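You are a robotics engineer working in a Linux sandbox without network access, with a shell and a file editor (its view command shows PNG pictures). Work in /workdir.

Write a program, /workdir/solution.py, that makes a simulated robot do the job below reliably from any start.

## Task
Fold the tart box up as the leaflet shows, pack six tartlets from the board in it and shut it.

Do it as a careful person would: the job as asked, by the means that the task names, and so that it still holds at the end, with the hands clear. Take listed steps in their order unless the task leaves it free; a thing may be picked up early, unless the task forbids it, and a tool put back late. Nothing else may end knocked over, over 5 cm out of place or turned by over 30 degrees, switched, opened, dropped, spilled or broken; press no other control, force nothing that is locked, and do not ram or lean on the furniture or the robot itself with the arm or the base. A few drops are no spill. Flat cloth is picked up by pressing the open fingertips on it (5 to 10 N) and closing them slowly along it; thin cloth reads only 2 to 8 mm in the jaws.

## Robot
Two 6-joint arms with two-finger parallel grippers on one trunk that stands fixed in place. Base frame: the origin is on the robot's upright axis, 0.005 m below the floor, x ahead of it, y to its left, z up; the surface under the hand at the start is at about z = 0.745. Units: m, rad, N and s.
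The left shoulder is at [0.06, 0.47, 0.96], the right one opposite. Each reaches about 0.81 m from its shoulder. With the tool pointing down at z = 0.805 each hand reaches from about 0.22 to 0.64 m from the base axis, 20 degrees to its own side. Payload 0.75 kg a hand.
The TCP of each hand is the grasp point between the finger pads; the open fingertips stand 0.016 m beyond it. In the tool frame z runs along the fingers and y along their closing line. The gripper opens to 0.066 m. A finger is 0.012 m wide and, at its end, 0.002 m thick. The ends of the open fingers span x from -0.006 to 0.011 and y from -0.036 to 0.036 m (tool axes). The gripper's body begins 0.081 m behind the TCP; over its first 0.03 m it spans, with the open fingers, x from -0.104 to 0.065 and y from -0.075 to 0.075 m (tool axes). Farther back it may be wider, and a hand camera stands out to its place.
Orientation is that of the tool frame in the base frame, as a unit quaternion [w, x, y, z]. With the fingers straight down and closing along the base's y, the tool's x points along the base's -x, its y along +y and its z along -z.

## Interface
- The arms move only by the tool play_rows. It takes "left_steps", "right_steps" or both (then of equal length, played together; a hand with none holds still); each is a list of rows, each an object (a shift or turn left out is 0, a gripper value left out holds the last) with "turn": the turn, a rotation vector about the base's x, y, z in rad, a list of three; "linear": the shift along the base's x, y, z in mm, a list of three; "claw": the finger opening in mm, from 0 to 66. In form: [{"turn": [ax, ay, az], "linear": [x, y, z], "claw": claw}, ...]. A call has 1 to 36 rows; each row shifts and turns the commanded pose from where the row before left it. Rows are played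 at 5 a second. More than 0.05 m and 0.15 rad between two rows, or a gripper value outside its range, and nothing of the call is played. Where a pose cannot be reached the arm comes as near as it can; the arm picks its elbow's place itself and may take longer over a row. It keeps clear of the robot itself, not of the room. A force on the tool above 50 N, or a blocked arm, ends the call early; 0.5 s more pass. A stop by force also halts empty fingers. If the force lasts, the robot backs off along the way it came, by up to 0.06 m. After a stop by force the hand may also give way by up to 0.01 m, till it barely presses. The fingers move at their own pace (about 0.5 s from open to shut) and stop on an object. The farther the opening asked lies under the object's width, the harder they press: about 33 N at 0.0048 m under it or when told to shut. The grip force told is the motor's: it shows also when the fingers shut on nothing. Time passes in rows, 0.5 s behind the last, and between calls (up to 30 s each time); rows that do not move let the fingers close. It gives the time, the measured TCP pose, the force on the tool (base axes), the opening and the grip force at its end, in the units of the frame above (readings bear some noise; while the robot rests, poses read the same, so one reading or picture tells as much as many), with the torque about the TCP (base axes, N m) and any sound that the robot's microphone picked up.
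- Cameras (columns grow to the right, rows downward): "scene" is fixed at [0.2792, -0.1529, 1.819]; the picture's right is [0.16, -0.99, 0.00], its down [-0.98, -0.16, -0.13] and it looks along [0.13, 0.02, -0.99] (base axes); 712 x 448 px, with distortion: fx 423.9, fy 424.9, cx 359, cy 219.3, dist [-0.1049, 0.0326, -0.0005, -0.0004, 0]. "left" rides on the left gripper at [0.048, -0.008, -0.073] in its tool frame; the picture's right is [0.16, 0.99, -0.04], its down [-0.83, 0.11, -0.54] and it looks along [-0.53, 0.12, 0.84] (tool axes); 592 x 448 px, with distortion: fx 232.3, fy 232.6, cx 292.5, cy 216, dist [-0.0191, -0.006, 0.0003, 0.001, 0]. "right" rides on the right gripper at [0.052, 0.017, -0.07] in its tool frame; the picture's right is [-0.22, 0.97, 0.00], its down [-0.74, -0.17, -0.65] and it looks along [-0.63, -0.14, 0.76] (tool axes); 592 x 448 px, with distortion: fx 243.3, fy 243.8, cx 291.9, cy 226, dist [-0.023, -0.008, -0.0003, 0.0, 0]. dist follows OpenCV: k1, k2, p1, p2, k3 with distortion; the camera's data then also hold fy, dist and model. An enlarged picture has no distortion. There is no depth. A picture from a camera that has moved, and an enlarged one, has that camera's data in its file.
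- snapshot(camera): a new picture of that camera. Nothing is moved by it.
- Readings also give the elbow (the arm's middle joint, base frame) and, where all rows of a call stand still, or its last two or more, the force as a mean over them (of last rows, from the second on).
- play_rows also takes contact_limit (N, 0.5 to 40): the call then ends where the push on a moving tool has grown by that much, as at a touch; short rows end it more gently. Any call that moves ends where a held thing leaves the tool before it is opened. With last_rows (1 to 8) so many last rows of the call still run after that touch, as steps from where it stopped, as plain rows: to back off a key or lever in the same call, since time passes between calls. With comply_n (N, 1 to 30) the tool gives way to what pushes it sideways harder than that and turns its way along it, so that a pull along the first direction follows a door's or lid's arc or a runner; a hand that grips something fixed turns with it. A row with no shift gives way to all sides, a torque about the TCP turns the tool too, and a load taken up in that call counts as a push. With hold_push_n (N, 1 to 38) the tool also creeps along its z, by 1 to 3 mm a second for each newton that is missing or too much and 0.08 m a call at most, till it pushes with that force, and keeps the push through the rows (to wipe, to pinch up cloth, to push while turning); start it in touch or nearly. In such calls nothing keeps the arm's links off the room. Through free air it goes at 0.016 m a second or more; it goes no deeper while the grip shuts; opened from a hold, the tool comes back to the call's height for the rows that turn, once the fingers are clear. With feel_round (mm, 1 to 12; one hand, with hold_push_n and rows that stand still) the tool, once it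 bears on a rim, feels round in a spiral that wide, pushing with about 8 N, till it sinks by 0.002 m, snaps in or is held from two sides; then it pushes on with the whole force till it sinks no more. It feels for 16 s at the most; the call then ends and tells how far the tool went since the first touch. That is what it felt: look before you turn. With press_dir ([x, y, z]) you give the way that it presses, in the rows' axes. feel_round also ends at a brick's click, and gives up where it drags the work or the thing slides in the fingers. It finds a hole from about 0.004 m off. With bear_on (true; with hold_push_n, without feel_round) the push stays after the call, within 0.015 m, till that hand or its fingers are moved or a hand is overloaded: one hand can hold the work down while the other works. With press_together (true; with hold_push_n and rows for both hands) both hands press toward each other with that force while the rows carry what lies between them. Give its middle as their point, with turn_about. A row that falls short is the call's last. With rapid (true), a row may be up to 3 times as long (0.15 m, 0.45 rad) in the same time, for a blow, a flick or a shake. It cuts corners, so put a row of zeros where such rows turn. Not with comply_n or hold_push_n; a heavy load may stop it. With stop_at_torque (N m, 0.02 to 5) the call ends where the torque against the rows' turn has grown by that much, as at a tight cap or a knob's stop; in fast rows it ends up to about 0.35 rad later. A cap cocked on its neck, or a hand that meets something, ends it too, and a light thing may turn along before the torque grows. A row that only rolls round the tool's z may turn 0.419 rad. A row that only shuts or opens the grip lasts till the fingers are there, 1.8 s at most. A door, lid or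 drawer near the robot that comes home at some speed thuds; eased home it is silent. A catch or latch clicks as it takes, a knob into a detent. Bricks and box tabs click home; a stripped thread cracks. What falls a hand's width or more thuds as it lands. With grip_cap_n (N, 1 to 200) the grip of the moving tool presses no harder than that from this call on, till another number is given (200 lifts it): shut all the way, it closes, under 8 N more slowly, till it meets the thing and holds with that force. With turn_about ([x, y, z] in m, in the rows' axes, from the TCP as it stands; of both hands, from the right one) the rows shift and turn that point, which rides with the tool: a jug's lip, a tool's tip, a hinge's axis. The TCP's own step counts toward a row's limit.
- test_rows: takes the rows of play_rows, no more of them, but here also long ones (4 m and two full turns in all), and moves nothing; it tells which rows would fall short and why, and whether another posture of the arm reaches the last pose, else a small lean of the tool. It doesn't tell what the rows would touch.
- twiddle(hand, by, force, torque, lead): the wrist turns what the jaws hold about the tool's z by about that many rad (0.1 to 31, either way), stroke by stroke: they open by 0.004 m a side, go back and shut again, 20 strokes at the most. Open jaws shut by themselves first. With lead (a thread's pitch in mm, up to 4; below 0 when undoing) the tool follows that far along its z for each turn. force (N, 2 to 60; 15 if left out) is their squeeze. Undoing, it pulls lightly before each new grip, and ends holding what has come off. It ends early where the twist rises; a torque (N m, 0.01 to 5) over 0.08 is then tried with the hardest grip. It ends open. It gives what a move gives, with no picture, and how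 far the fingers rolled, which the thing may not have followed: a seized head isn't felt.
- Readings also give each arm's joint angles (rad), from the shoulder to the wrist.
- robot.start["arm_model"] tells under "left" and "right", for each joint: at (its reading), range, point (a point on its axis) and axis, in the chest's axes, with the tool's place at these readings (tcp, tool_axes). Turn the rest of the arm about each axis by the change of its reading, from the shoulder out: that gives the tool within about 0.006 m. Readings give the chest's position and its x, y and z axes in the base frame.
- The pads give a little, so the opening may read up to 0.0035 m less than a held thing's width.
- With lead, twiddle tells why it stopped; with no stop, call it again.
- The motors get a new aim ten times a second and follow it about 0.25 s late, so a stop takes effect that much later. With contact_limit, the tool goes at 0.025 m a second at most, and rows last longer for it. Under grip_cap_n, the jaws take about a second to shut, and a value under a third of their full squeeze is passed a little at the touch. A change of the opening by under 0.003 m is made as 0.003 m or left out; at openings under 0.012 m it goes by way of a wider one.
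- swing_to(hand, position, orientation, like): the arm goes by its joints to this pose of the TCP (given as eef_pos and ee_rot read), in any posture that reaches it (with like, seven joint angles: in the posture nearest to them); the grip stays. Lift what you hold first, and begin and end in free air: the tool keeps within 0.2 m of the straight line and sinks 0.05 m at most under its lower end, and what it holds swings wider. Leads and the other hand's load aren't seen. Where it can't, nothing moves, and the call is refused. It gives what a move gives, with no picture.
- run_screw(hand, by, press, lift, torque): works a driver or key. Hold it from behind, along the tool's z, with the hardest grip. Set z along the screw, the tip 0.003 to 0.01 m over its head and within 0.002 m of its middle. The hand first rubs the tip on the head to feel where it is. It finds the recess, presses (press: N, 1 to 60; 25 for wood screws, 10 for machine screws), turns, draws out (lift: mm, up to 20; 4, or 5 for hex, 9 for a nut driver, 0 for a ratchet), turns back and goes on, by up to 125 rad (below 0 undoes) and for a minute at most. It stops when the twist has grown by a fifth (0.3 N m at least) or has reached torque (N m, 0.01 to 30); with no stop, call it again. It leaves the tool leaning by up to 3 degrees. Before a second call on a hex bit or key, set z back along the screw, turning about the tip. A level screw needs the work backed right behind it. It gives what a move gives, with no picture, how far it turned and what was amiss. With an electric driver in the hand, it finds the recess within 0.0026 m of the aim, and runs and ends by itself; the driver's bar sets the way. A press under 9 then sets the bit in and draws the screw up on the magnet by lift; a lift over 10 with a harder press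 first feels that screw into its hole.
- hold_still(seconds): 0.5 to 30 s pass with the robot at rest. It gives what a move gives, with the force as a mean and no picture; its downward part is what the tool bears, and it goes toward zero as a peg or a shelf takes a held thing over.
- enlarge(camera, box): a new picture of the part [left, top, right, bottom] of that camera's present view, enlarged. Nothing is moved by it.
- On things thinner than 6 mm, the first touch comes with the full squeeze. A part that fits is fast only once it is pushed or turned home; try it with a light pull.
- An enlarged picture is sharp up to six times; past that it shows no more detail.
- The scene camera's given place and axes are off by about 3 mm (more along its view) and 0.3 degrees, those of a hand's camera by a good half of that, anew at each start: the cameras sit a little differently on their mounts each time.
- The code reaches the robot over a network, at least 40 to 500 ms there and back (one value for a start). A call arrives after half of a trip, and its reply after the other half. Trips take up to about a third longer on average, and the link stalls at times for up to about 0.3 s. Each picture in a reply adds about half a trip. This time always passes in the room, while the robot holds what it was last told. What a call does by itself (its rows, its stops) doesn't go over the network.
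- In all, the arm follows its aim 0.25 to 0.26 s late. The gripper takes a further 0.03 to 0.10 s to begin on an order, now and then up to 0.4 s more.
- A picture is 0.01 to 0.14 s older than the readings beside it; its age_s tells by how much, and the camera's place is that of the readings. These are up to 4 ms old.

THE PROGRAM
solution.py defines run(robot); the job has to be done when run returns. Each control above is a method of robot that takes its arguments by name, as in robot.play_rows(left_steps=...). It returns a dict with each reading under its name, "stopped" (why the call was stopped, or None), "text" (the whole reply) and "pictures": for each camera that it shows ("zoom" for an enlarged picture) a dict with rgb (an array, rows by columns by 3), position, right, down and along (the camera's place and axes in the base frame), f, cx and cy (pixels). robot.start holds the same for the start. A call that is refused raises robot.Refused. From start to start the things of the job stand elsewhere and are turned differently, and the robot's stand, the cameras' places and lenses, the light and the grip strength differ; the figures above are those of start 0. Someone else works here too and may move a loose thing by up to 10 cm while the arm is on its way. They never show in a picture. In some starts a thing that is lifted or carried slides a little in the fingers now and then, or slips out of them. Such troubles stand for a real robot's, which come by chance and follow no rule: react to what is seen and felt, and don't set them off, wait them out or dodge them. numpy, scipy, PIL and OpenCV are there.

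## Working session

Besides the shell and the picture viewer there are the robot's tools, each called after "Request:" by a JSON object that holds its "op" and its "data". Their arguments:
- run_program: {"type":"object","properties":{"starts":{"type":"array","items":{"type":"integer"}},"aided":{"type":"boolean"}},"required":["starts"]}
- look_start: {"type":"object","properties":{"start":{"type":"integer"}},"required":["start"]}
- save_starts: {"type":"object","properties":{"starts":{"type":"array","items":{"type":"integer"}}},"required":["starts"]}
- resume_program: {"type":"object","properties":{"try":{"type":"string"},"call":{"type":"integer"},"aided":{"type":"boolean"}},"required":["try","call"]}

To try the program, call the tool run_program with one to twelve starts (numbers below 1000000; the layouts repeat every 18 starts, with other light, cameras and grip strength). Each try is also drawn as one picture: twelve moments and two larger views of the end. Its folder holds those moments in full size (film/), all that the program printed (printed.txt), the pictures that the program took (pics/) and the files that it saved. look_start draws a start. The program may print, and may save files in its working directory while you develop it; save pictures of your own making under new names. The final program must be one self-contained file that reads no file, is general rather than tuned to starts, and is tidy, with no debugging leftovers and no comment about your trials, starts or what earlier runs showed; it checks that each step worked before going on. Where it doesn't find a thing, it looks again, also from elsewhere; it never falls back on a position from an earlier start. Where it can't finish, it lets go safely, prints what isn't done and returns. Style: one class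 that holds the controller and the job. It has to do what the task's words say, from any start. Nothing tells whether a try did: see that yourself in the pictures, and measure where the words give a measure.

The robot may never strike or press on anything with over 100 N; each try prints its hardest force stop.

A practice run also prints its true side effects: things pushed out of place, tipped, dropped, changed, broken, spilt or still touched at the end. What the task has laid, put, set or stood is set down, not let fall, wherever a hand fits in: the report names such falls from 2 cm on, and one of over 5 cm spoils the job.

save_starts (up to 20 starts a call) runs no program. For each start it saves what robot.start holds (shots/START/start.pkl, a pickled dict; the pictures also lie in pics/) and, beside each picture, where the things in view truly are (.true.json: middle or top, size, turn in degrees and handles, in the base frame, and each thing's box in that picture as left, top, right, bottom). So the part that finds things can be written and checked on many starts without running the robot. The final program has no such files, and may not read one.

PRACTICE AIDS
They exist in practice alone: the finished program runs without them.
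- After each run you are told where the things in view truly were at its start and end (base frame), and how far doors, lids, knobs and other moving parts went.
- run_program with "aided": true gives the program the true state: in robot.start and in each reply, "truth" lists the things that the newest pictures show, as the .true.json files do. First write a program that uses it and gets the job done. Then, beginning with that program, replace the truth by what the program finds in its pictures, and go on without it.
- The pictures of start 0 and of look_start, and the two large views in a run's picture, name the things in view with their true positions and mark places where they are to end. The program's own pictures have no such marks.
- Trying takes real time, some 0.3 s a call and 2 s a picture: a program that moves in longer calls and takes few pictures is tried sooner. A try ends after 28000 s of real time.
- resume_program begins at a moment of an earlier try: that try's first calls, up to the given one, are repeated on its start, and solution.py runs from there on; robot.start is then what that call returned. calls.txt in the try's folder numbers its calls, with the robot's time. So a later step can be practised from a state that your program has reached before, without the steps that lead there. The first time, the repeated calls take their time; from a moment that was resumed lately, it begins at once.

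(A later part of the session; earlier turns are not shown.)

```bash
cd /workdir && wc src/* && cat src/a_head.py src/c_ctl.py
```

```text
  169   991  6960 src/a_head.py
  121   887  6184 src/b_vis.py
  388  2700 21726 src/c_ctl.py
  233  1440 13122 src/d_see.py
   75   620  5128 src/e_plan.py
  141  1082  8703 src/f_flap.py
  164  1172  9488 src/g_front.py
   73   488  3852 src/h_back.py
  167  1117 10155 src/i_pack.py
   92   612  5223 src/j_shut.py
   37   133  1420 src/k_run.py
 1660 11242 91961 total
"""Fold the tart box, pack six tartlets in it and shut it."""
import re

import cv2
import numpy as np
from scipy.spatial.transform import Rotation


def vec(*values):
    return np.array(values, float)


def unit(v):
    v = np.asarray(v, float)
    return v / (np.linalg.norm(v, axis=-1, keepdims=True) + 1e-12)


def sin(degrees):
    return np.sin(np.radians(degrees))


def cos(degrees):
    return np.cos(np.radians(degrees))


def bearing(v):
    return np.degrees(np.arctan2(v[1], v[0]))


def turn(rotation_vector):
    return cv2.Rodrigues(np.asarray(rotation_vector, float))[0]


def about(axis, degrees):
    return turn(np.radians(degrees) * np.asarray(axis, float))


def rotvec(matrix):
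    return Rotation.from_matrix(matrix).as_rotvec()


def tool_axes(along, closing):
    """The tool's orientation from the way its fingers point and the line they close on."""
    z = unit(along)
    y = unit(closing - z * (closing @ z))
    return np.c_[np.cross(y, z), y, z]


X, Y, Z = np.eye(3)
HANDS = ("left", "right")

# The arms. All lengths in this program are in mm.
SHOULDER = {"left": vec(60, 470, 960), "right": vec(60, -470, 960)}
JOINT_SIGN = {"left": vec(-1, 1, 1, -1, 1, -1), "right": np.ones(6)}
UPPER_ARM, FOREARM, HAND, ELBOW_CRANK = 305.85, 300.0, 199.8, 0.196
JOINT_LOW = vec(-3.054, -1.815, 0.26, -3.054, 0.26, -3.054)      # elbow and wrist stay short of straight
JOINT_HIGH = vec(3.054, 1.22, 3.106, 3.054, 2.199, 3.054)
JOINT_GIVE = 0.05                                               # how far past these a joint may stray
JOINT_STICTION = vec(3.8, 12.5, 8.5, 3, 2.5, 5) / 1000          # rad
JOINT_STIFFNESS = vec(90, 235, 220, 70, 130, 25) * 1000         # N mm / rad


def forward(hand, q):
    """The TCP's place and axes, and the Jacobian of its place and turn."""
    swivel = turn(Z * q[0])
    elbow = SHOULDER[hand] + swivel @ turn(Y * (q[1] + ELBOW_CRANK)) @ Z * UPPER_ARM
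    forearm = swivel @ turn(Y * (q[1] + q[2])) @ turn(Z * q[3])
    wrist = elbow + forearm[:, 2] * FOREARM
    axes = forearm @ turn(Y * q[4]) @ turn(Z * q[5])
    tcp = wrist + axes[:, 2] * HAND
    spins = np.array([Z, swivel[:, 1], swivel[:, 1], forearm[:, 2], forearm[:, 1], axes[:, 2]])
    pivots = np.array([SHOULDER[hand], SHOULDER[hand], elbow, wrist, wrist, wrist])
    return tcp, axes, spins, pivots


def inverse(hand, tcp, axes):
    """The joint angles for a TCP pose, or None beyond the arm's length."""
    wrist = tcp - axes[:, 2] * HAND - SHOULDER[hand]
    c = (wrist @ wrist - UPPER_ARM ** 2 - FOREARM ** 2) / (2 * UPPER_ARM * FOREARM)
    if abs(c) > 1:
        return None
    bend = np.arccos(c)
    swivel = np.arctan2(wrist[1], wrist[0])
    lift = np.arctan2(np.hypot(*wrist[:2]), wrist[2]) - np.arctan2(FOREARM * np.sin(bend), UPPER_ARM + FOREARM * c)
    m = (turn(Z * swivel) @ turn(Y * (lift + bend))).T @ axes
    return vec(swivel, lift - ELBOW_CRANK, bend + ELBOW_CRANK, np.arctan2(m[1, 2], m[0, 2]),
               np.arccos(np.clip(m[2, 2], -1, 1)), np.arctan2(m[2, 1], -m[2, 0]))


# The blank, laid flat: x runs across it, y from the front wall to the lid, and the origin is under the
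# middle of the base. Each panel: its parent, the way out over its crease, the crease's distance, its corners.
CARD = 3.2


def strip(near_half, near, far_half, far):
    return [(-near_half, near), (near_half, near), (far_half, far), (-far_half, far)]


PANELS = {
    "base": (None, Y, 0, strip(96.5, -86.5, 96.5, 86.5)),
    "front wall": ("base", -Y, 86.5, strip(98.1, -86.5, 98.1, -133.5)),
    "wall top": ("front wall", -Y, 133.5, strip(93.8, -133.5, 93.5, -140.5)),
    "inner wall": ("wall top", -Y, 140.5, strip(93.5, -140.5, 90.8, -185.3)),
    "back wall": ("base", Y, 86.5, strip(96.6, 86.5, 96.6, 134.3)),
    "lid": ("back wall", Y, 134.3, strip(92.7, 134.3, 92.7, 297)),
    "lid flap": ("lid", Y, 297, strip(87.6, 297, 75.3, 336)),
}
SIDES = {-1: "left", 1: "right"}
for _sign, _side in SIDES.items():
    for _name, _parent, _out, _crease, _corners in (
            ("side", "base", X * _sign, 96.5, [(96.5, -83.5), (143.7, -83.5), (143.7, 83.5), (96.5, 83.5)]),
            ("front ear", _side + " side", -Y, 83.3, [(100.3, -83.3), (100.3, -143), (131.4, -143), (141.7, -123.2), (141.7, -83.3)]),
            ("back ear", _side + " side", Y, 83.3, [(100.3, 83.3), (100.3, 138), (131.5, 138), (141.7, 117.8), (141.7, 83.3)]),
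            ("tab", "inner wall", -Y, 185.3, [(35.5, -185.3), (38, -188.3), (68.5, -188.3), (71, -185.3)]),
            ("lid wing", "lid", X * _sign, 92.7, [(92.7, 138), (107, 146.7), (115, 155), (123.3, 167.5), (131.3, 183.5),
                                                 (131.3, 275), (92.7, 290.5)])):
        PANELS[_side + " " + _name] = (_parent, _out, _crease, [(x * _sign, y) for x, y in _corners])
LID_ANGLES = {"back wall": 3, "lid": 6, "lid flap": 8}
LID_SHUT, LID_SPRUNG = (90, 90, 90), (53, 52, 55)
SIDE_WALLS = ("left side", "right side")
FRONT_STEPS = SIDE_WALLS + ("left front ear", "right front ear", "front")
CREASES = [name for name in PANELS if name != "base" and not name.endswith("tab")]


def rest_angle(folded):
    """What is left of a fold when the card has sprung back."""
    return 0.63 * (folded - 12)


def on_lid(above, span):
    """A fingertip's y and z on the lid, `span` from its crease, when it is `above` degrees from shut."""
    return vec(86.5, 49.4) + span * vec(-cos(above), sin(above)) + 2.6 * vec(sin(above), cos(above))


def on_lid_flap(above, folded):
    return on_lid(above, 162.7) - on_lid(above, 0) + on_lid(above - folded, 26)


def panel_frames(angles):
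    """For each panel, the turn and shift that take it from the flat blank to the box with these crease angles."""
    frames = {"base": (np.eye(3), np.zeros(3))}
    for name, (parent, out, crease, _) in list(PANELS.items())[1:]:
        axes, shift = frames[parent]
        if angles.get(name):
            fold, pivot = about(vec(out[1], -out[0], 0), angles[name]), out * crease + Z * CARD / 2
            axes, shift = axes @ fold, shift + axes @ (pivot - fold @ pivot)
        frames[name] = axes, shift
    return frames


def panel_edges(corners):
    """Start, end and outward normal of each edge of a convex panel, halfway through the card."""
    start = np.c_[corners, np.full(len(corners), CARD / 2)]
    end = np.roll(start, -1, 0)
    out = unit(np.cross(end - start, Z))
    return start, end, out * np.sign(((start - start.mean(0)) * out).sum(1))[:, None]


def rim_points(spacing=4.0):
    """Points along all panels' edges: panel number, place and outward normal."""
    found = []
    for number, panel in enumerate(PANELS.values()):
        for a, b, out in zip(*panel_edges(panel[3])):
            count = int(np.linalg.norm(b - a) / spacing) - 1
            found += [(number, a + (b - a) * (k + 1) / (count + 1), out) for k in range(count)]
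    return [np.array(column) for column in zip(*found)]


RIM_PANEL, RIM_POINT, RIM_OUT = rim_points()


class Trouble(Exception):
    """A step did not go as it should."""


def gravity_sag(hand, q):
    """How far each joint gives under the arm's weight."""
    _, axes, spins, pivots = forward(hand, q)
    links = (unit(pivots[2] - pivots[1]), unit(pivots[3] - pivots[2]), axes[:, 2])
    gives = (vec(0, 13, 0, 0, 0, 0), vec(0, 9, 10, 0, 0, 0), vec(0, 3, 3, 6, 6, 0))
    return (sum(spins @ np.cross(link, -Z) * give for link, give in zip(links, gives)) + vec(0, 0, 3, 0, 2, 0)) / 1000


def waypoint(at, axes, claw, finger=0, gap=None, push=(0, 0, 0), speed=20.0):
    """A fingertip (finger -1 or 1, 0 for midway) at a place, pushing with a force, reached at `speed` mm a row."""
    tip = vec(3, finger * ((claw if gap is None else gap) / 2 + 1), 16)
    return dict(tcp=at - axes @ tip, axes=axes, tip=tip, claw=float(claw), push=np.asarray(push, float), speed=speed)


def backed(point, by, claw):
    return dict(point, tcp=point["tcp"] - point["axes"][:, 2] * by, claw=claw, push=np.zeros(3), speed=20.0)


def shifted(point, by, **changes):
    return dict(point, tcp=point["tcp"] + by, **changes)


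def taking(point, opening):
    """The way in to pinch something at a waypoint."""
    return [backed(point, 50, opening), backed(point, 0, opening)] + [backed(point, 0, 0)] * 4


def leaving(point):
    """The way to ease a pinch and draw back."""
    return [backed(point, 0, claw) for claw in (0, 8, 14, 24, 24)] + [backed(point, 45, 24)]


def pinching(way, opening):
    return taking(way[0], opening) + way + leaving(way[-1])


BOARD, TARTLET_HEIGHT, TARTLET_RADIUS, FILLING_RADIUS = 12.0, 22.0, 25.0, 19.8
FILLING_FIT = 0.63      # a round shape that fits worse is no tartlet
TARTLET_GRIP = 44.0     # the opening at which the fingers hold a tartlet without denting it
CARRY_HEIGHT = 64.0     # of a tartlet's foot, which just clears the walls
SEATS = np.array([(x, y, CARD) for x in (0, 56, -56) for y in (-31, 33)])
PLINTH_EDGE, PLINTH_TOP = 181.0, 875.0
BEYOND_REACH = 1000.0
HARDEST_PUSH = 41.0     # N, as the motors feel it
HAND_HULL = np.array([(x, y, z) for x, half, z in ((3, 36, 16), (-18, 22, -38), (24, 22, -38), (-25, 70, -75), (25, 70, -75), (-25, 70, -115),
                                                   (25, 70, -115), (-115, 25, -100), (-115, 25, -145), (50, 25, -70), (-30, 35, -200), (30, 35, -200))
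                      for y in (-half, half)], float)
HAND_BALLS = np.array([(3, 0, 0, 20), (0, -25, -45, 35), (0, 25, -45, 35), (0, -55, -95, 32), (0, 0, -95, 35), (0, 55, -95, 32),
                       (-85, 0, -122, 38), (57, 0, -78, 28), (0, 0, -150, 48), (0, 0, -200, 48)], float)
PARKING_SWIVELS = {"left": (47, -85), "right": (-25, -55, 85)}
WORK_AREA = np.array([(230, -380), (680, 560)], float)
LANE = (300.0, 410.0)
ARM_ERRORS = vec(*[2.5] * 6, 8, 8, 8, 1.5, 1.5, 1.5, 0.2, 0.2, 0.2)
CELL = 4.0
GRID = np.dstack(np.meshgrid(np.arange(60, 900, CELL), np.arange(-600, 1000, CELL), indexing="ij"))


def on_grid(image, places):
    cells = np.clip(np.round((places[..., :2] - GRID[0, 0]) / CELL).astype(int), 0, np.array(image.shape[:2]) - 1)
    return image[cells[..., 0], cells[..., 1]]


def depth_in(mask):
    return CELL * cv2.distanceTransform(mask.astype(np.uint8), cv2.DIST_L2, 5)


def on_boxes(boxes, x, y):
    """Where a point of the box lies on the table, for each of several places of the box."""
    c, s = cos(boxes[:, 2]), sin(boxes[:, 2])
    return boxes[:, :2] + np.c_[x * c - y * s, x * s + y * c]


def finger_room(point, posts):
    """How far the fingers are from upright posts (x, y, top, radius)."""
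    skin = np.array([(3 + (5.5 + 0.39 * up) * across, side * (point["claw"] / 2 + 2 + 0.36 * up), 16 - up)
                     for up in (0, 7, 14, 26, 38, 50) for across in (-1, 0, 1) for side in (-1, 1)])
    away = (point["tcp"] + skin @ point["axes"].T)[:, None] - posts[:, :3]
    return np.maximum(np.linalg.norm(away[..., :2], axis=2) - posts[:, 3], away[..., 2]).min()


def hand_balls(way):
    return np.array([point["tcp"] + HAND_BALLS[:, :3] @ point["axes"].T for point in way])


def room_between(left, right):
    return (np.linalg.norm(left[:, None, :, None] - right[None, :, None], axis=-1) - HAND_BALLS[:, 3:] - HAND_BALLS[:, 3]).min()


class TartBoxJob:
    def __init__(self, robot):
        self.robot = robot
        self.reading = robot.start
        self.errors = {hand: np.zeros(15) for hand in HANDS}    # joint zeros, base shift, camera shift and turn
        self.commanded = {hand: self.read_pose(hand) for hand in HANDS}
        self.wanted = {hand: self.pose(hand) for hand in HANDS}
        self.claw = {hand: None for hand in HANDS}
        self.push = {hand: np.zeros(3) for hand in HANDS}
        self.lead = {hand: np.outer((1, -1), JOINT_STICTION) for hand in HANDS}    # of the command, going up and down
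        self.heading = {hand: np.zeros(6) for hand in HANDS}
        self.vigour = dict.fromkeys(HANDS, 1.0)                 # the share of a wanted push that is given
        self.clicks = 0
        self.table = 745.0
        self.overview = self.picture("scene", robot.start)
        self.parking = {hand: self.parking_place(hand) for hand in HANDS}
        self.box = np.zeros(3)                                  # x, y, yaw
        self.angles = dict.fromkeys(CREASES, 0.0)
        self.heights = np.zeros(GRID.shape[:2])                 # of what else stands on the table
        self.filled = np.zeros(len(SEATS), bool)

    # ---- Arms

    def call(self, control, **arguments):
        reply = getattr(self.robot, control)(**arguments)
        if "left_eef_pos" in reply:
            self.reading = reply
            self.clicks += "".join(re.findall("heard.*", reply["text"])).count("click")
        return reply

    def read_pose(self, hand):
        w, x, y, z = self.reading[hand + "_ee_rot"]
        return np.array(self.reading[hand + "_eef_pos"]) * 1000, Rotation.from_quat([x, y, z, w]).as_matrix()

    def motors(self, hand):
        coarse = np.delete(self.reading[hand + "_joint angles"], 2) * JOINT_SIGN[hand]
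        fine = inverse(hand, *self.read_pose(hand))
        return fine if fine is not None and abs(fine - coarse).max() < 0.02 else coarse

    def pose(self, hand, motors=None, errors=None):
        """Where the TCP truly is."""
        errors = self.errors[hand] if errors is None else errors
        tcp, axes = forward(hand, (self.motors(hand) if motors is None else motors) + np.radians(errors[:6]))[:2]
        return tcp + errors[6:9], axes

    def lag(self, hand):
        """How far the hand is short of where it is wanted, in the box's axes."""
        return (self.wanted[hand][0] - self.pose(hand)[0]) @ self.box_frame()[1]

    def gap(self, hand):
        return float(np.clip(self.reading[hand + "_finger_gap"] * 1000, 0, 66))

    def tip_height(self, hand, finger=0):
        tcp, axes = self.pose(hand)
        return (tcp + axes @ vec(3, finger * (self.gap(hand) / 2 + 1), 16))[2] - self.table

    def joints(self, hand, tcp, axes, margin=0.0):
        """The motor angles that truly give this pose, or None where the arm can't take it."""
        q = inverse(hand, tcp - self.errors[hand][6:9], axes)
        if q is None:
            return None
        q = q - np.radians(self.errors[hand][:6])
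        return q if (q > JOINT_LOW + margin).all() and (q < JOINT_HIGH - margin).all() else None

    def shortfall(self, hand, point, margin=0.0):
        """How much too near the plinth or the things on the table the hand comes at a waypoint."""
        q = self.joints(hand, point["tcp"], point["axes"], margin)
        if q is None:
            return BEYOND_REACH
        tcp, axes = self.command(hand, q, point["push"])
        hull = point["tcp"] + HAND_HULL @ point["axes"].T
        both = np.r_[hull, tcp + HAND_HULL @ axes.T]
        plinth = np.minimum(PLINTH_EDGE + 40 * margin - both[:, 0], PLINTH_TOP - both[:, 2])
        things = self.table + 5 + 60 * margin + on_grid(self.heights, hull[2:]) - hull[2:, 2]
        return max(plinth.max(), things.max() / 3, 0.0)

    def can_reach(self, hand, point, margin=0.15):
        return not self.shortfall(hand, point, margin)

    def effort(self, hand, way):
        """How awkward a way is: out of reach, near the arm's limits, much leaning, or much turning of the wrist."""
        shortfall = max(self.shortfall(hand, point) for point in way)
        if shortfall == BEYOND_REACH:
            return 20 * BEYOND_REACH
        swings = abs(np.diff([self.motors(hand)] + [self.joints(hand, point["tcp"], point["axes"]) for point in way], axis=0))
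        if (swings[1:] > 1.5).any():
            return 10 * BEYOND_REACH
        tight = not all(self.can_reach(hand, point) for point in way)
        lean = sum(np.hypot(*point["axes"][:2, 2]) for point in (way[0], way[-1]))
        return 100 * bool(shortfall) + 20 * (shortfall + tight + lean) + 3 * swings[0].max()

    def best_ways(self, keep_clear=(), **choices):
        """Of several ways for one hand or both: those of least effort that keep the hands apart."""
        ways = [choices.get(hand) or [[dict(tcp=self.wanted[hand][0], axes=self.wanted[hand][1], push=self.push[hand])]] for hand in HANDS]
        cost = np.add.outer(*([self.effort(hand, way) for way in own] for hand, own in zip(HANDS, ways)))
        room = np.array([[room_between(left, right) for right in map(hand_balls, ways[1])]
                         for left in (hand_balls([*way, *keep_clear]) for way in ways[0])])
        best = np.unravel_index((cost + np.interp(room, (-100, 0, 25, 70), (3000, 110, 22, 0))).argmin(), cost.shape)
        if cost[best] > 100 or room[best] < 10: print("plan", round(cost[best]), round(room[best]))  # DEV
        chosen = [own[k] for hand, own, k in zip(HANDS, ways, best) if hand in choices]
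        return chosen if len(chosen) > 1 else chosen[0]

    def command(self, hand, q, push):
        """The pose to command so that the joints come to q, allowing for their sag, their friction and the push wanted."""
        lead = (self.lead[hand] * (1 + np.outer((1, -1), self.heading[hand]))).mean(0)
        if push.any():
            tcp, _, spins, pivots = forward(hand, q)
            levers, force = np.cross(spins, tcp - pivots), np.linalg.norm(push)
            friction = np.linalg.solve(np.c_[levers, spins], lead * JOINT_STIFFNESS)[:3] @ push / force
            lead = lead + levers @ push * np.clip((HARDEST_PUSH - friction) / force, 0.5, 1) * self.vigour[hand] / JOINT_STIFFNESS
        return forward(hand, np.clip(q - gravity_sag(hand, q) + lead, JOINT_LOW + 0.01, JOINT_HIGH - 0.03))[:2]

    def play(self, commands, options):
        """Play as many of the commands (for each hand: place, axes, opening) as one call takes. Returns the rest, and why it stopped."""
        rows, done = {hand + "_steps": [] for hand in commands[0]}, []
        for number, command in enumerate(commands):
            steps = {hand: (tcp - self.commanded[hand][0], rotvec(axes @ self.commanded[hand][1].T)) for hand, (tcp, axes, _) in command.items()}
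            count = int(max(max(np.linalg.norm(shift) / 49, np.linalg.norm(spin) / 0.148) for shift, spin in steps.values())) + 1
            if len(done) + count > 36:
                break
            for hand, (tcp, axes, claw) in command.items():
                row = {"linear": list(steps[hand][0] / count), "turn": list(steps[hand][1] / count)}
                rows[hand + "_steps"] += [row if claw in (None, self.claw[hand]) else dict(row, claw=claw)] + [row] * (count - 1)
                self.commanded[hand], self.claw[hand] = (tcp, axes), claw
            done += [number] * count
        reply = self.call("play_rows", **rows, **options)
        if reply["stopped"] or "out of reach" in reply["text"]:
            self.wake(*commands[0])
        if not reply["stopped"]:
            return commands[done[-1] + 1:], None
        row = re.search(r"stopped in row (\d+)", reply["text"])
        return commands[done[:int(row[1]) if row else None][-1]:], reply["stopped"]

    def path(self, hand, way):
        """Joint angles, opening and push, row by row. A waypoint with no speed is reached by the joints' own way."""
        (tcp, axes), push = self.wanted[hand], self.push[hand]
        q = self.joints(hand, tcp, axes, -JOINT_GIVE)
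        steps = [(self.motors(hand) if q is None else q, self.claw[hand], push)]
        for point in way:
            begin, q0 = tcp + axes @ point["tip"], steps[-1][0]
            shift, spin = point["tcp"] + point["axes"] @ point["tip"] - begin, rotvec(point["axes"] @ axes.T)
            q1 = self.joints(hand, point["tcp"], point["axes"], -JOINT_GIVE)
            if q1 is None:
                raise Trouble(f"the {hand} arm can't reach there")
            if point["speed"]:
                count = int(max(np.linalg.norm(shift) / point["speed"], np.linalg.norm(spin) / 0.1)) + 1
            else:
                count = int(max(np.linalg.norm(shift) / 40, np.linalg.norm(spin) / 0.13, abs(q1 - q0).max() / 0.18)) + 1
            eased = point is way[-1] and np.linalg.norm(shift) > 8 * count
            for part in np.r_[1:count, [count - 0.4, count - 0.1] if eased else [], count] / count:
                now = turn(spin * part) @ axes
                q = self.joints(hand, begin + shift * part - now @ point["tip"], now, -JOINT_GIVE) if point["speed"] else q0 + (q1 - q0) * part
                if q is None or abs(q - steps[-1][0]).max() > 1:
                    raise Trouble(f"the {hand} arm can't follow that way")
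                steps.append((q, point["claw"], push + (point["push"] - push) * part))
            tcp, axes, push = point["tcp"], point["axes"], point["push"]
        return steps

    def move(self, left=(), right=(), carrying=False, **options):
        """Take one hand or both through waypoints."""
        ways = {hand: list(way) for hand, way in zip(HANDS, (left, right)) if len(way)}
        paths = {hand: self.path(hand, way) for hand, way in ways.items()}
        tracks = {hand: [] for hand in ways}
        for hand, path in paths.items():
            if path[-1][1] != path[-2][1]:
                path.append(path[-1])
            # The fingers answer a row sooner than the arm does, so they are told a row later.
            for (q_before, claw, _), (q, _, push) in zip(path, path[1:]):
                self.heading[hand] = np.clip(self.heading[hand] + (q - q_before) / 0.002, -1, 1)
                tracks[hand].append((*self.command(hand, q, push), claw))
            last = ways[hand][-1]
            self.wanted[hand], self.push[hand] = (last["tcp"], last["axes"]), last["push"]
        commands = [{hand: track[min(k, len(track) - 1)] for hand, track in tracks.items()} for k in range(max(map(len, tracks.values()), default=0))]
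        stops = 0
        while commands:
            commands, why = self.play(commands, options)
            stops += bool(why)
            # Card that parts from a finger while it is being folded stops a call too; the fold then goes on.
            if why and (carrying or stops > 4 or "left the tool" not in why):
                for hand in ways:
                    self.wanted[hand], self.push[hand] = self.pose(hand), np.zeros(3)
                    self.vigour[hand] *= 0.85 if "force" in why else 1
                raise Trouble(why)
        for hand in ways:
            felt = np.linalg.norm(self.reading[hand + "_contact_force"])
            self.vigour[hand] = max(self.vigour[hand] * min((HARDEST_PUSH - 5) / (felt + 0.1), 1), 0.7)

    def settle(self, hand, way, within=1.5, **options):
        """Move through free air, then nudge the joints that friction has left off their aim."""
        for _ in range(4):
            self.move(**{hand: way}, **options)
            off = self.joints(hand, *self.wanted[hand], -JOINT_GIVE) - self.motors(hand)
            heading, usual = self.heading[hand], np.outer((1, -1), JOINT_STICTION)
            learnt = np.array([heading == 1, heading == -1]) * off * np.where(off * heading > 0, 0.7, 0.4)
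            self.lead[hand] = np.clip(self.lead[hand] + learnt, usual - 0.012, usual + 0.012)
            if np.linalg.norm(self.pose(hand)[0] - self.wanted[hand][0]) < within:
                return
            self.heading[hand], way = np.where(abs(off) > 0.001, np.sign(off), 0), way[-1:]

    def here(self, hand):
        tcp, axes = self.wanted[hand]
        return waypoint(tcp + axes @ vec(3, 0, 16), axes, self.gap(hand) if self.claw[hand] is None else self.claw[hand])

    def aloft(self, hand, point):
        """The waypoint raised clear of the box and the plinth, and drawn towards the shoulder as far as the arm needs it."""
        top = self.table + max(place_points(panel_frames(self.angles), RIM_PANEL, RIM_POINT)[:, 2].max(), 50)
        hull = point["tcp"] + HAND_HULL @ point["axes"].T
        tcp = point["tcp"] + Z * max((np.maximum(top, PLINTH_TOP * (hull[:, 0] < PLINTH_EDGE + 10)) + 35 - hull[:, 2]).max(), 0)
        for back in range(0, 100, 8):
            nearer = tcp + unit((SHOULDER[hand] - tcp + HAND * point["axes"][:, 2]) * (1, 1, 0)) * back
            q = self.joints(hand, nearer, point["axes"])
            if q is not None and q[2] > JOINT_LOW[2] + 0.1:
                return dict(point, tcp=nearer, push=np.zeros(3), speed=0)
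        return dict(point, speed=0)

    def route(self, hand, point):
        """The way to a waypoint over everything that lies on the table."""
        ends = [self.aloft(hand, self.here(hand)), self.aloft(hand, point)]
        first, last = (self.joints(hand, end["tcp"], end["axes"]) for end in ends)
        if first is None or last is None:
            return [ends[1], dict(point, speed=0)]
        middle = [self.pose(hand, q) for q in np.linspace(first, last, int(abs(last - first).max() / 0.7) + 2)[1:-1]]
        return [ends[0], *(self.aloft(hand, dict(ends[1], tcp=tcp, axes=axes)) for tcp, axes in middle), ends[1], dict(point, speed=0)]

    def travel(self, hand, point):
        self.move(**{hand: self.route(hand, point) + [point]})

    def approach(self, hand, way, within=2.5):
        """Come to rest at the second waypoint of a way, by way of the first."""
        self.lead[hand] = np.outer((1, -1), JOINT_STICTION)
        self.settle(hand, self.route(hand, way[0]) + [dict(way[1], speed=20)], within, grip_cap_n=200)

    def follow(self, hand, way, within=2.5):
        self.approach(hand, way, within)
        self.move(**{hand: way[2:]})

    def parking_place(self, hand):
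        """Where the arm waits without hiding the work from the scene camera."""
        def out_of_view(point):
            tcp, _, _, pivots = forward(hand, self.joints(hand, point["tcp"], point["axes"]))
            arm, eye = np.r_[np.linspace(pivots[2], pivots[3], 4), np.linspace(pivots[3], tcp, 4)], self.camera(self.overview)[0]
            scale = (eye[2] - self.table) / np.maximum(eye[2] - arm[:, 2:], 1)
            shadow = (eye + (arm - eye) * scale)[:, :2]
            return min((np.maximum(WORK_AREA[0] - shadow, shadow - WORK_AREA[1]) / scale).max(1).min(), 70)

        swivels = [about(Z, degrees) for degrees in PARKING_SWIVELS[hand]]
        return max((waypoint(SHOULDER[hand] + swivel @ vec(250, 0, 20), swivel @ tool_axes(-Z, Y), 66) for swivel in swivels), key=out_of_view)

    def park(self, *hands):
        self.move(**{hand: self.route(hand, self.parking[hand]) for hand in hands if not self.is_parked(hand)})

    def is_parked(self, hand):
        return np.linalg.norm(self.wanted[hand][0] - self.parking[hand]["tcp"]) < 1

    def hover(self, hand, place, closings, height):
        """Hold the open hand over a place, for its camera to see it."""
        ahead = unit((place - SHOULDER[hand]) * (1, 1, 0))
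        alongs = [ahead * sin(lean) - Z * cos(lean) for lean in range(0, 51, 10)]
        self.travel(hand, min((waypoint(place - along * height, tool_axes(along, closing), 66, speed=0) for along in alongs for closing in closings),
                              key=lambda point: self.effort(hand, [point])))

    def let_go(self):
        """Open each hand, draw it back the way it points, and park it."""
        for hand in HANDS:
            for _ in range(3):
                self.wanted[hand] = self.pose(hand)
                way = [backed(self.here(hand), by, min(self.gap(hand) + wider, 66))
                       for by, wider in ((0, 6), (0, 12), (0, 24), (0, 24), (20, 24), (45, 24))]
                try:
                    self.move(**{hand: [point for point in way if self.shortfall(hand, point) < BEYOND_REACH]})
                    self.park(hand)
                    break
                except Trouble as trouble:
                    print(f"The {hand} hand is held up: {trouble}")

    def wake(self, *loose):
        """Give both arms known commanded poses, which a stop resets. The loose hands stay where they are; others keep their aim."""
        def swing(hand):
            tcp, axes = self.commanded[hand]
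            x, y, z, w = Rotation.from_matrix(axes).as_quat()
            try:
                return not self.call("swing_to", hand=hand, position=list(tcp / 1000), orientation=[w, x, y, z],
                                     like=list(self.reading[hand + "_joint angles"]))["stopped"]
            except self.robot.Refused:
                print("REFUSED", hand)  # DEV
                self.commanded[hand] = self.read_pose(hand)
                return True

        for hand in loose:
            self.heading[hand], self.claw[hand] = np.zeros(6), None
            self.commanded[hand] = self.command(hand, self.motors(hand), np.zeros(3))
        for _ in range(3):
            if all(map(swing, HANDS)):
                return
```

```bash
cd /workdir && cat mk.sh st.sh && cat dev/x1.py && cat dev/dry.py && cat src/k_run.py
```

```text
#!/bin/bash
# usage: mk.sh exp.py [run-number mark]   (dev build; with run+mark embeds the saved state for resume_program)
cd /workdir; cat src/[a-w]_*.py dev/harness.py $1 > solution.py
if [ -n "$2" ]; then python3 - <<P >> solution.py
import zlib,glob,pickle,sys
d=sorted(glob.glob('runs/$2*'))[0]; b=open(d+'/state_$3.pkl','rb').read(); print('STATE=%r'%b); print(d,pickle.loads(zlib.decompress(b))['n'],file=sys.stderr)
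P
fi
python3 -m py_compile solution.py
#!/bin/bash
# st.sh run : one-line status per start
for d in /workdir/runs/$1*; do echo "${d##*_}: $(grep -h '^== mark' $d/out.txt | tail -2 | head -1 | cut -d' ' -f3-) | $(grep -h '^TROUBLE\|^Trouble\|held up\|Error\|^REFUSED\|^Not done\|^Packing\|^Shutting' $d/out.txt | sed 's/ (the readings are from after the stop)//; s/; the commanded pose is now the measured one//; s/.run., .exp., //' | cut -c1-${2:-130} | uniq -c | tr -s ' ' | tr '\n' ';')"; done
AIDED=False
QUIET|={'tuck_lid_flap','lower_lid','let_go','roll_front_wall'}
NAMES='cal sides ears front back packed shut'.split()
def exp(g):
    if not STATE: g.wake(*HANDS)
    k=NAMES.index({'be':'front','flat':'front'}.get(g.stage,g.stage))+1 if STATE else 0
    for n,(what,f) in list(zip(NAMES,g.steps()))[k:]:
        if not g.attempt(what,f): print('Not done',n); return
        g.mark(n)
# dry run of solution.py on parked pictures of runs: python3 dev/dry.py 067_start3 ...   (reach / room only)
import os,pickle,sys,time; os.chdir('/tmp'); G={}; exec(compile(open('/workdir/solution.py').read(),'/workdir/solution.py','exec'),G); globals().update({k:v for k,v in G.items() if k!='print'})
G['print']=lambda *a:print(*a) if a[0] in('goal','plan') else None
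class Dry(Dev):
    def pose(s,h,*a,**k): return s.wanted[h] if hasattr(s,'wanted') and not a else super().pose(h,*a,**k)
    def motors(s,h):
        q=s.joints(h,*s.wanted[h]) if hasattr(s,'wanted') else None
        return super().motors(h) if q is None else q
    def gap(s,h): return s.claw[h] or 50
    def play(s,c,o):
        for h in c[-1]: s.claw[h]=c[-1][h][2]
        s.rows+=len(c)+5; s.clicks+=1; return [],None
    def move(s,left=(),right=(),**k):
        fr=sys._getframe(1)
        while fr.f_code.co_name in('settle','travel','follow','approach','park'): fr=fr.f_back
        tag='%s:%d'%(fr.f_code.co_name,fr.f_lineno)
        W=[list(w) or [s.here(h)] for h,w in zip(HANDS,(left,right))]
        r=room_between(*map(hand_balls,W)); bad=['%s%d/%d'%(h[0],i,len(w)) for h,w in zip(HANDS,(left,right)) for i,p in enumerate(w) if not s.can_reach(h,p,0)]
        if (r<5 or bad) and tag!=getattr(s,'ltag',0): s.ltag=tag; print('  ',tag,'room %.0f'%r,*bad[:6])
        TartBoxJob.move(s,left,right,**k)
    def call(s,*a,**k): return s.reading
    find_tartlets=lambda s,*a:[]
    edge_angle=lambda s,p,n,f:s.angles[n]
    look=lambda s,*a:[0,0]
    lid_is_shut=lambda s:True
    close_up=sync=mark=wake=lambda s,*a,**k:None
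def make(run):
    class R: start=pickle.load(open('/workdir/shots/%d/start.pkl'%(int(run.split('start')[1])%18),'rb'))
    R.start['left_grip_force']=10
    L=pickle.load(open('/workdir/runs/%s/log.pkl'%run,'rb')); g=Dry(R); g.rows=0; st=[e for e in L if e['look']][0]['state']
    for k in('box','table','errors'): setattr(g,k,st[k])
    p=dict(L[0]['pic']); p['rgb']=cv2.imdecode(L[0]['png'],1); p['smooth']=cv2.GaussianBlur(p['rgb'].astype(np.float32),(0,0),.7)
    g.overview=p; g.parking={h:g.parking_place(h) for h in HANDS}; g.park(*HANDS); g.map_table(p); return g
if __name__=='__main__':
  for run in sys.argv[1:]:
    print(run); g=make(run); t=time.time()
    try:
        for n,f in g.steps()[1:]: 'pack' in n or f()
        print('dry ok, cpu %.0f s, sim %.0f s'%(time.time()-t,g.rows/5))
    except Trouble as e: print('TROUBLE',e,['%s:%d'%(f.name,f.lineno) for f in traceback.extract_tb(e.__traceback__)])

    # ---- The job

    def survey(self):
        self.park(*HANDS)
        self.find_blank()
        self.map_table(self.picture("scene"))
        for hand, views in (("left", 8), ("right", 6)):
            self.calibrate(hand, views)
            self.park(hand)
        self.look()

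    def attempt(self, what, step):
        """Do a step of the job; after a trouble, let go and begin it again."""
        for _ in range(3):
            self.vigour = dict.fromkeys(HANDS, 1.0)
            try:
                step()
                return True
            except (Trouble, self.robot.Refused) as trouble:
                print(f"Trouble {what}: {trouble}")
                self.let_go()
        return False

    def steps(self):
        return (("finding the box", self.survey), ("folding the sides", self.fold_sides), ("folding the front ears", self.fold_front_ears),
                ("folding the front wall", self.fold_front_wall), ("folding the back and the lid's flaps", self.fold_back),
                ("packing the tartlets", self.pack), ("shutting the lid", self.shut_lid))

    def run(self):
        self.wake(*HANDS)
        steps = self.steps()
        for number, (what, step) in enumerate(steps):
            if not self.attempt(what, step):
                print("Not done:", ", ".join(what for what, _ in steps[number:]))
                return
        print("The box is folded, packed and shut.")
```

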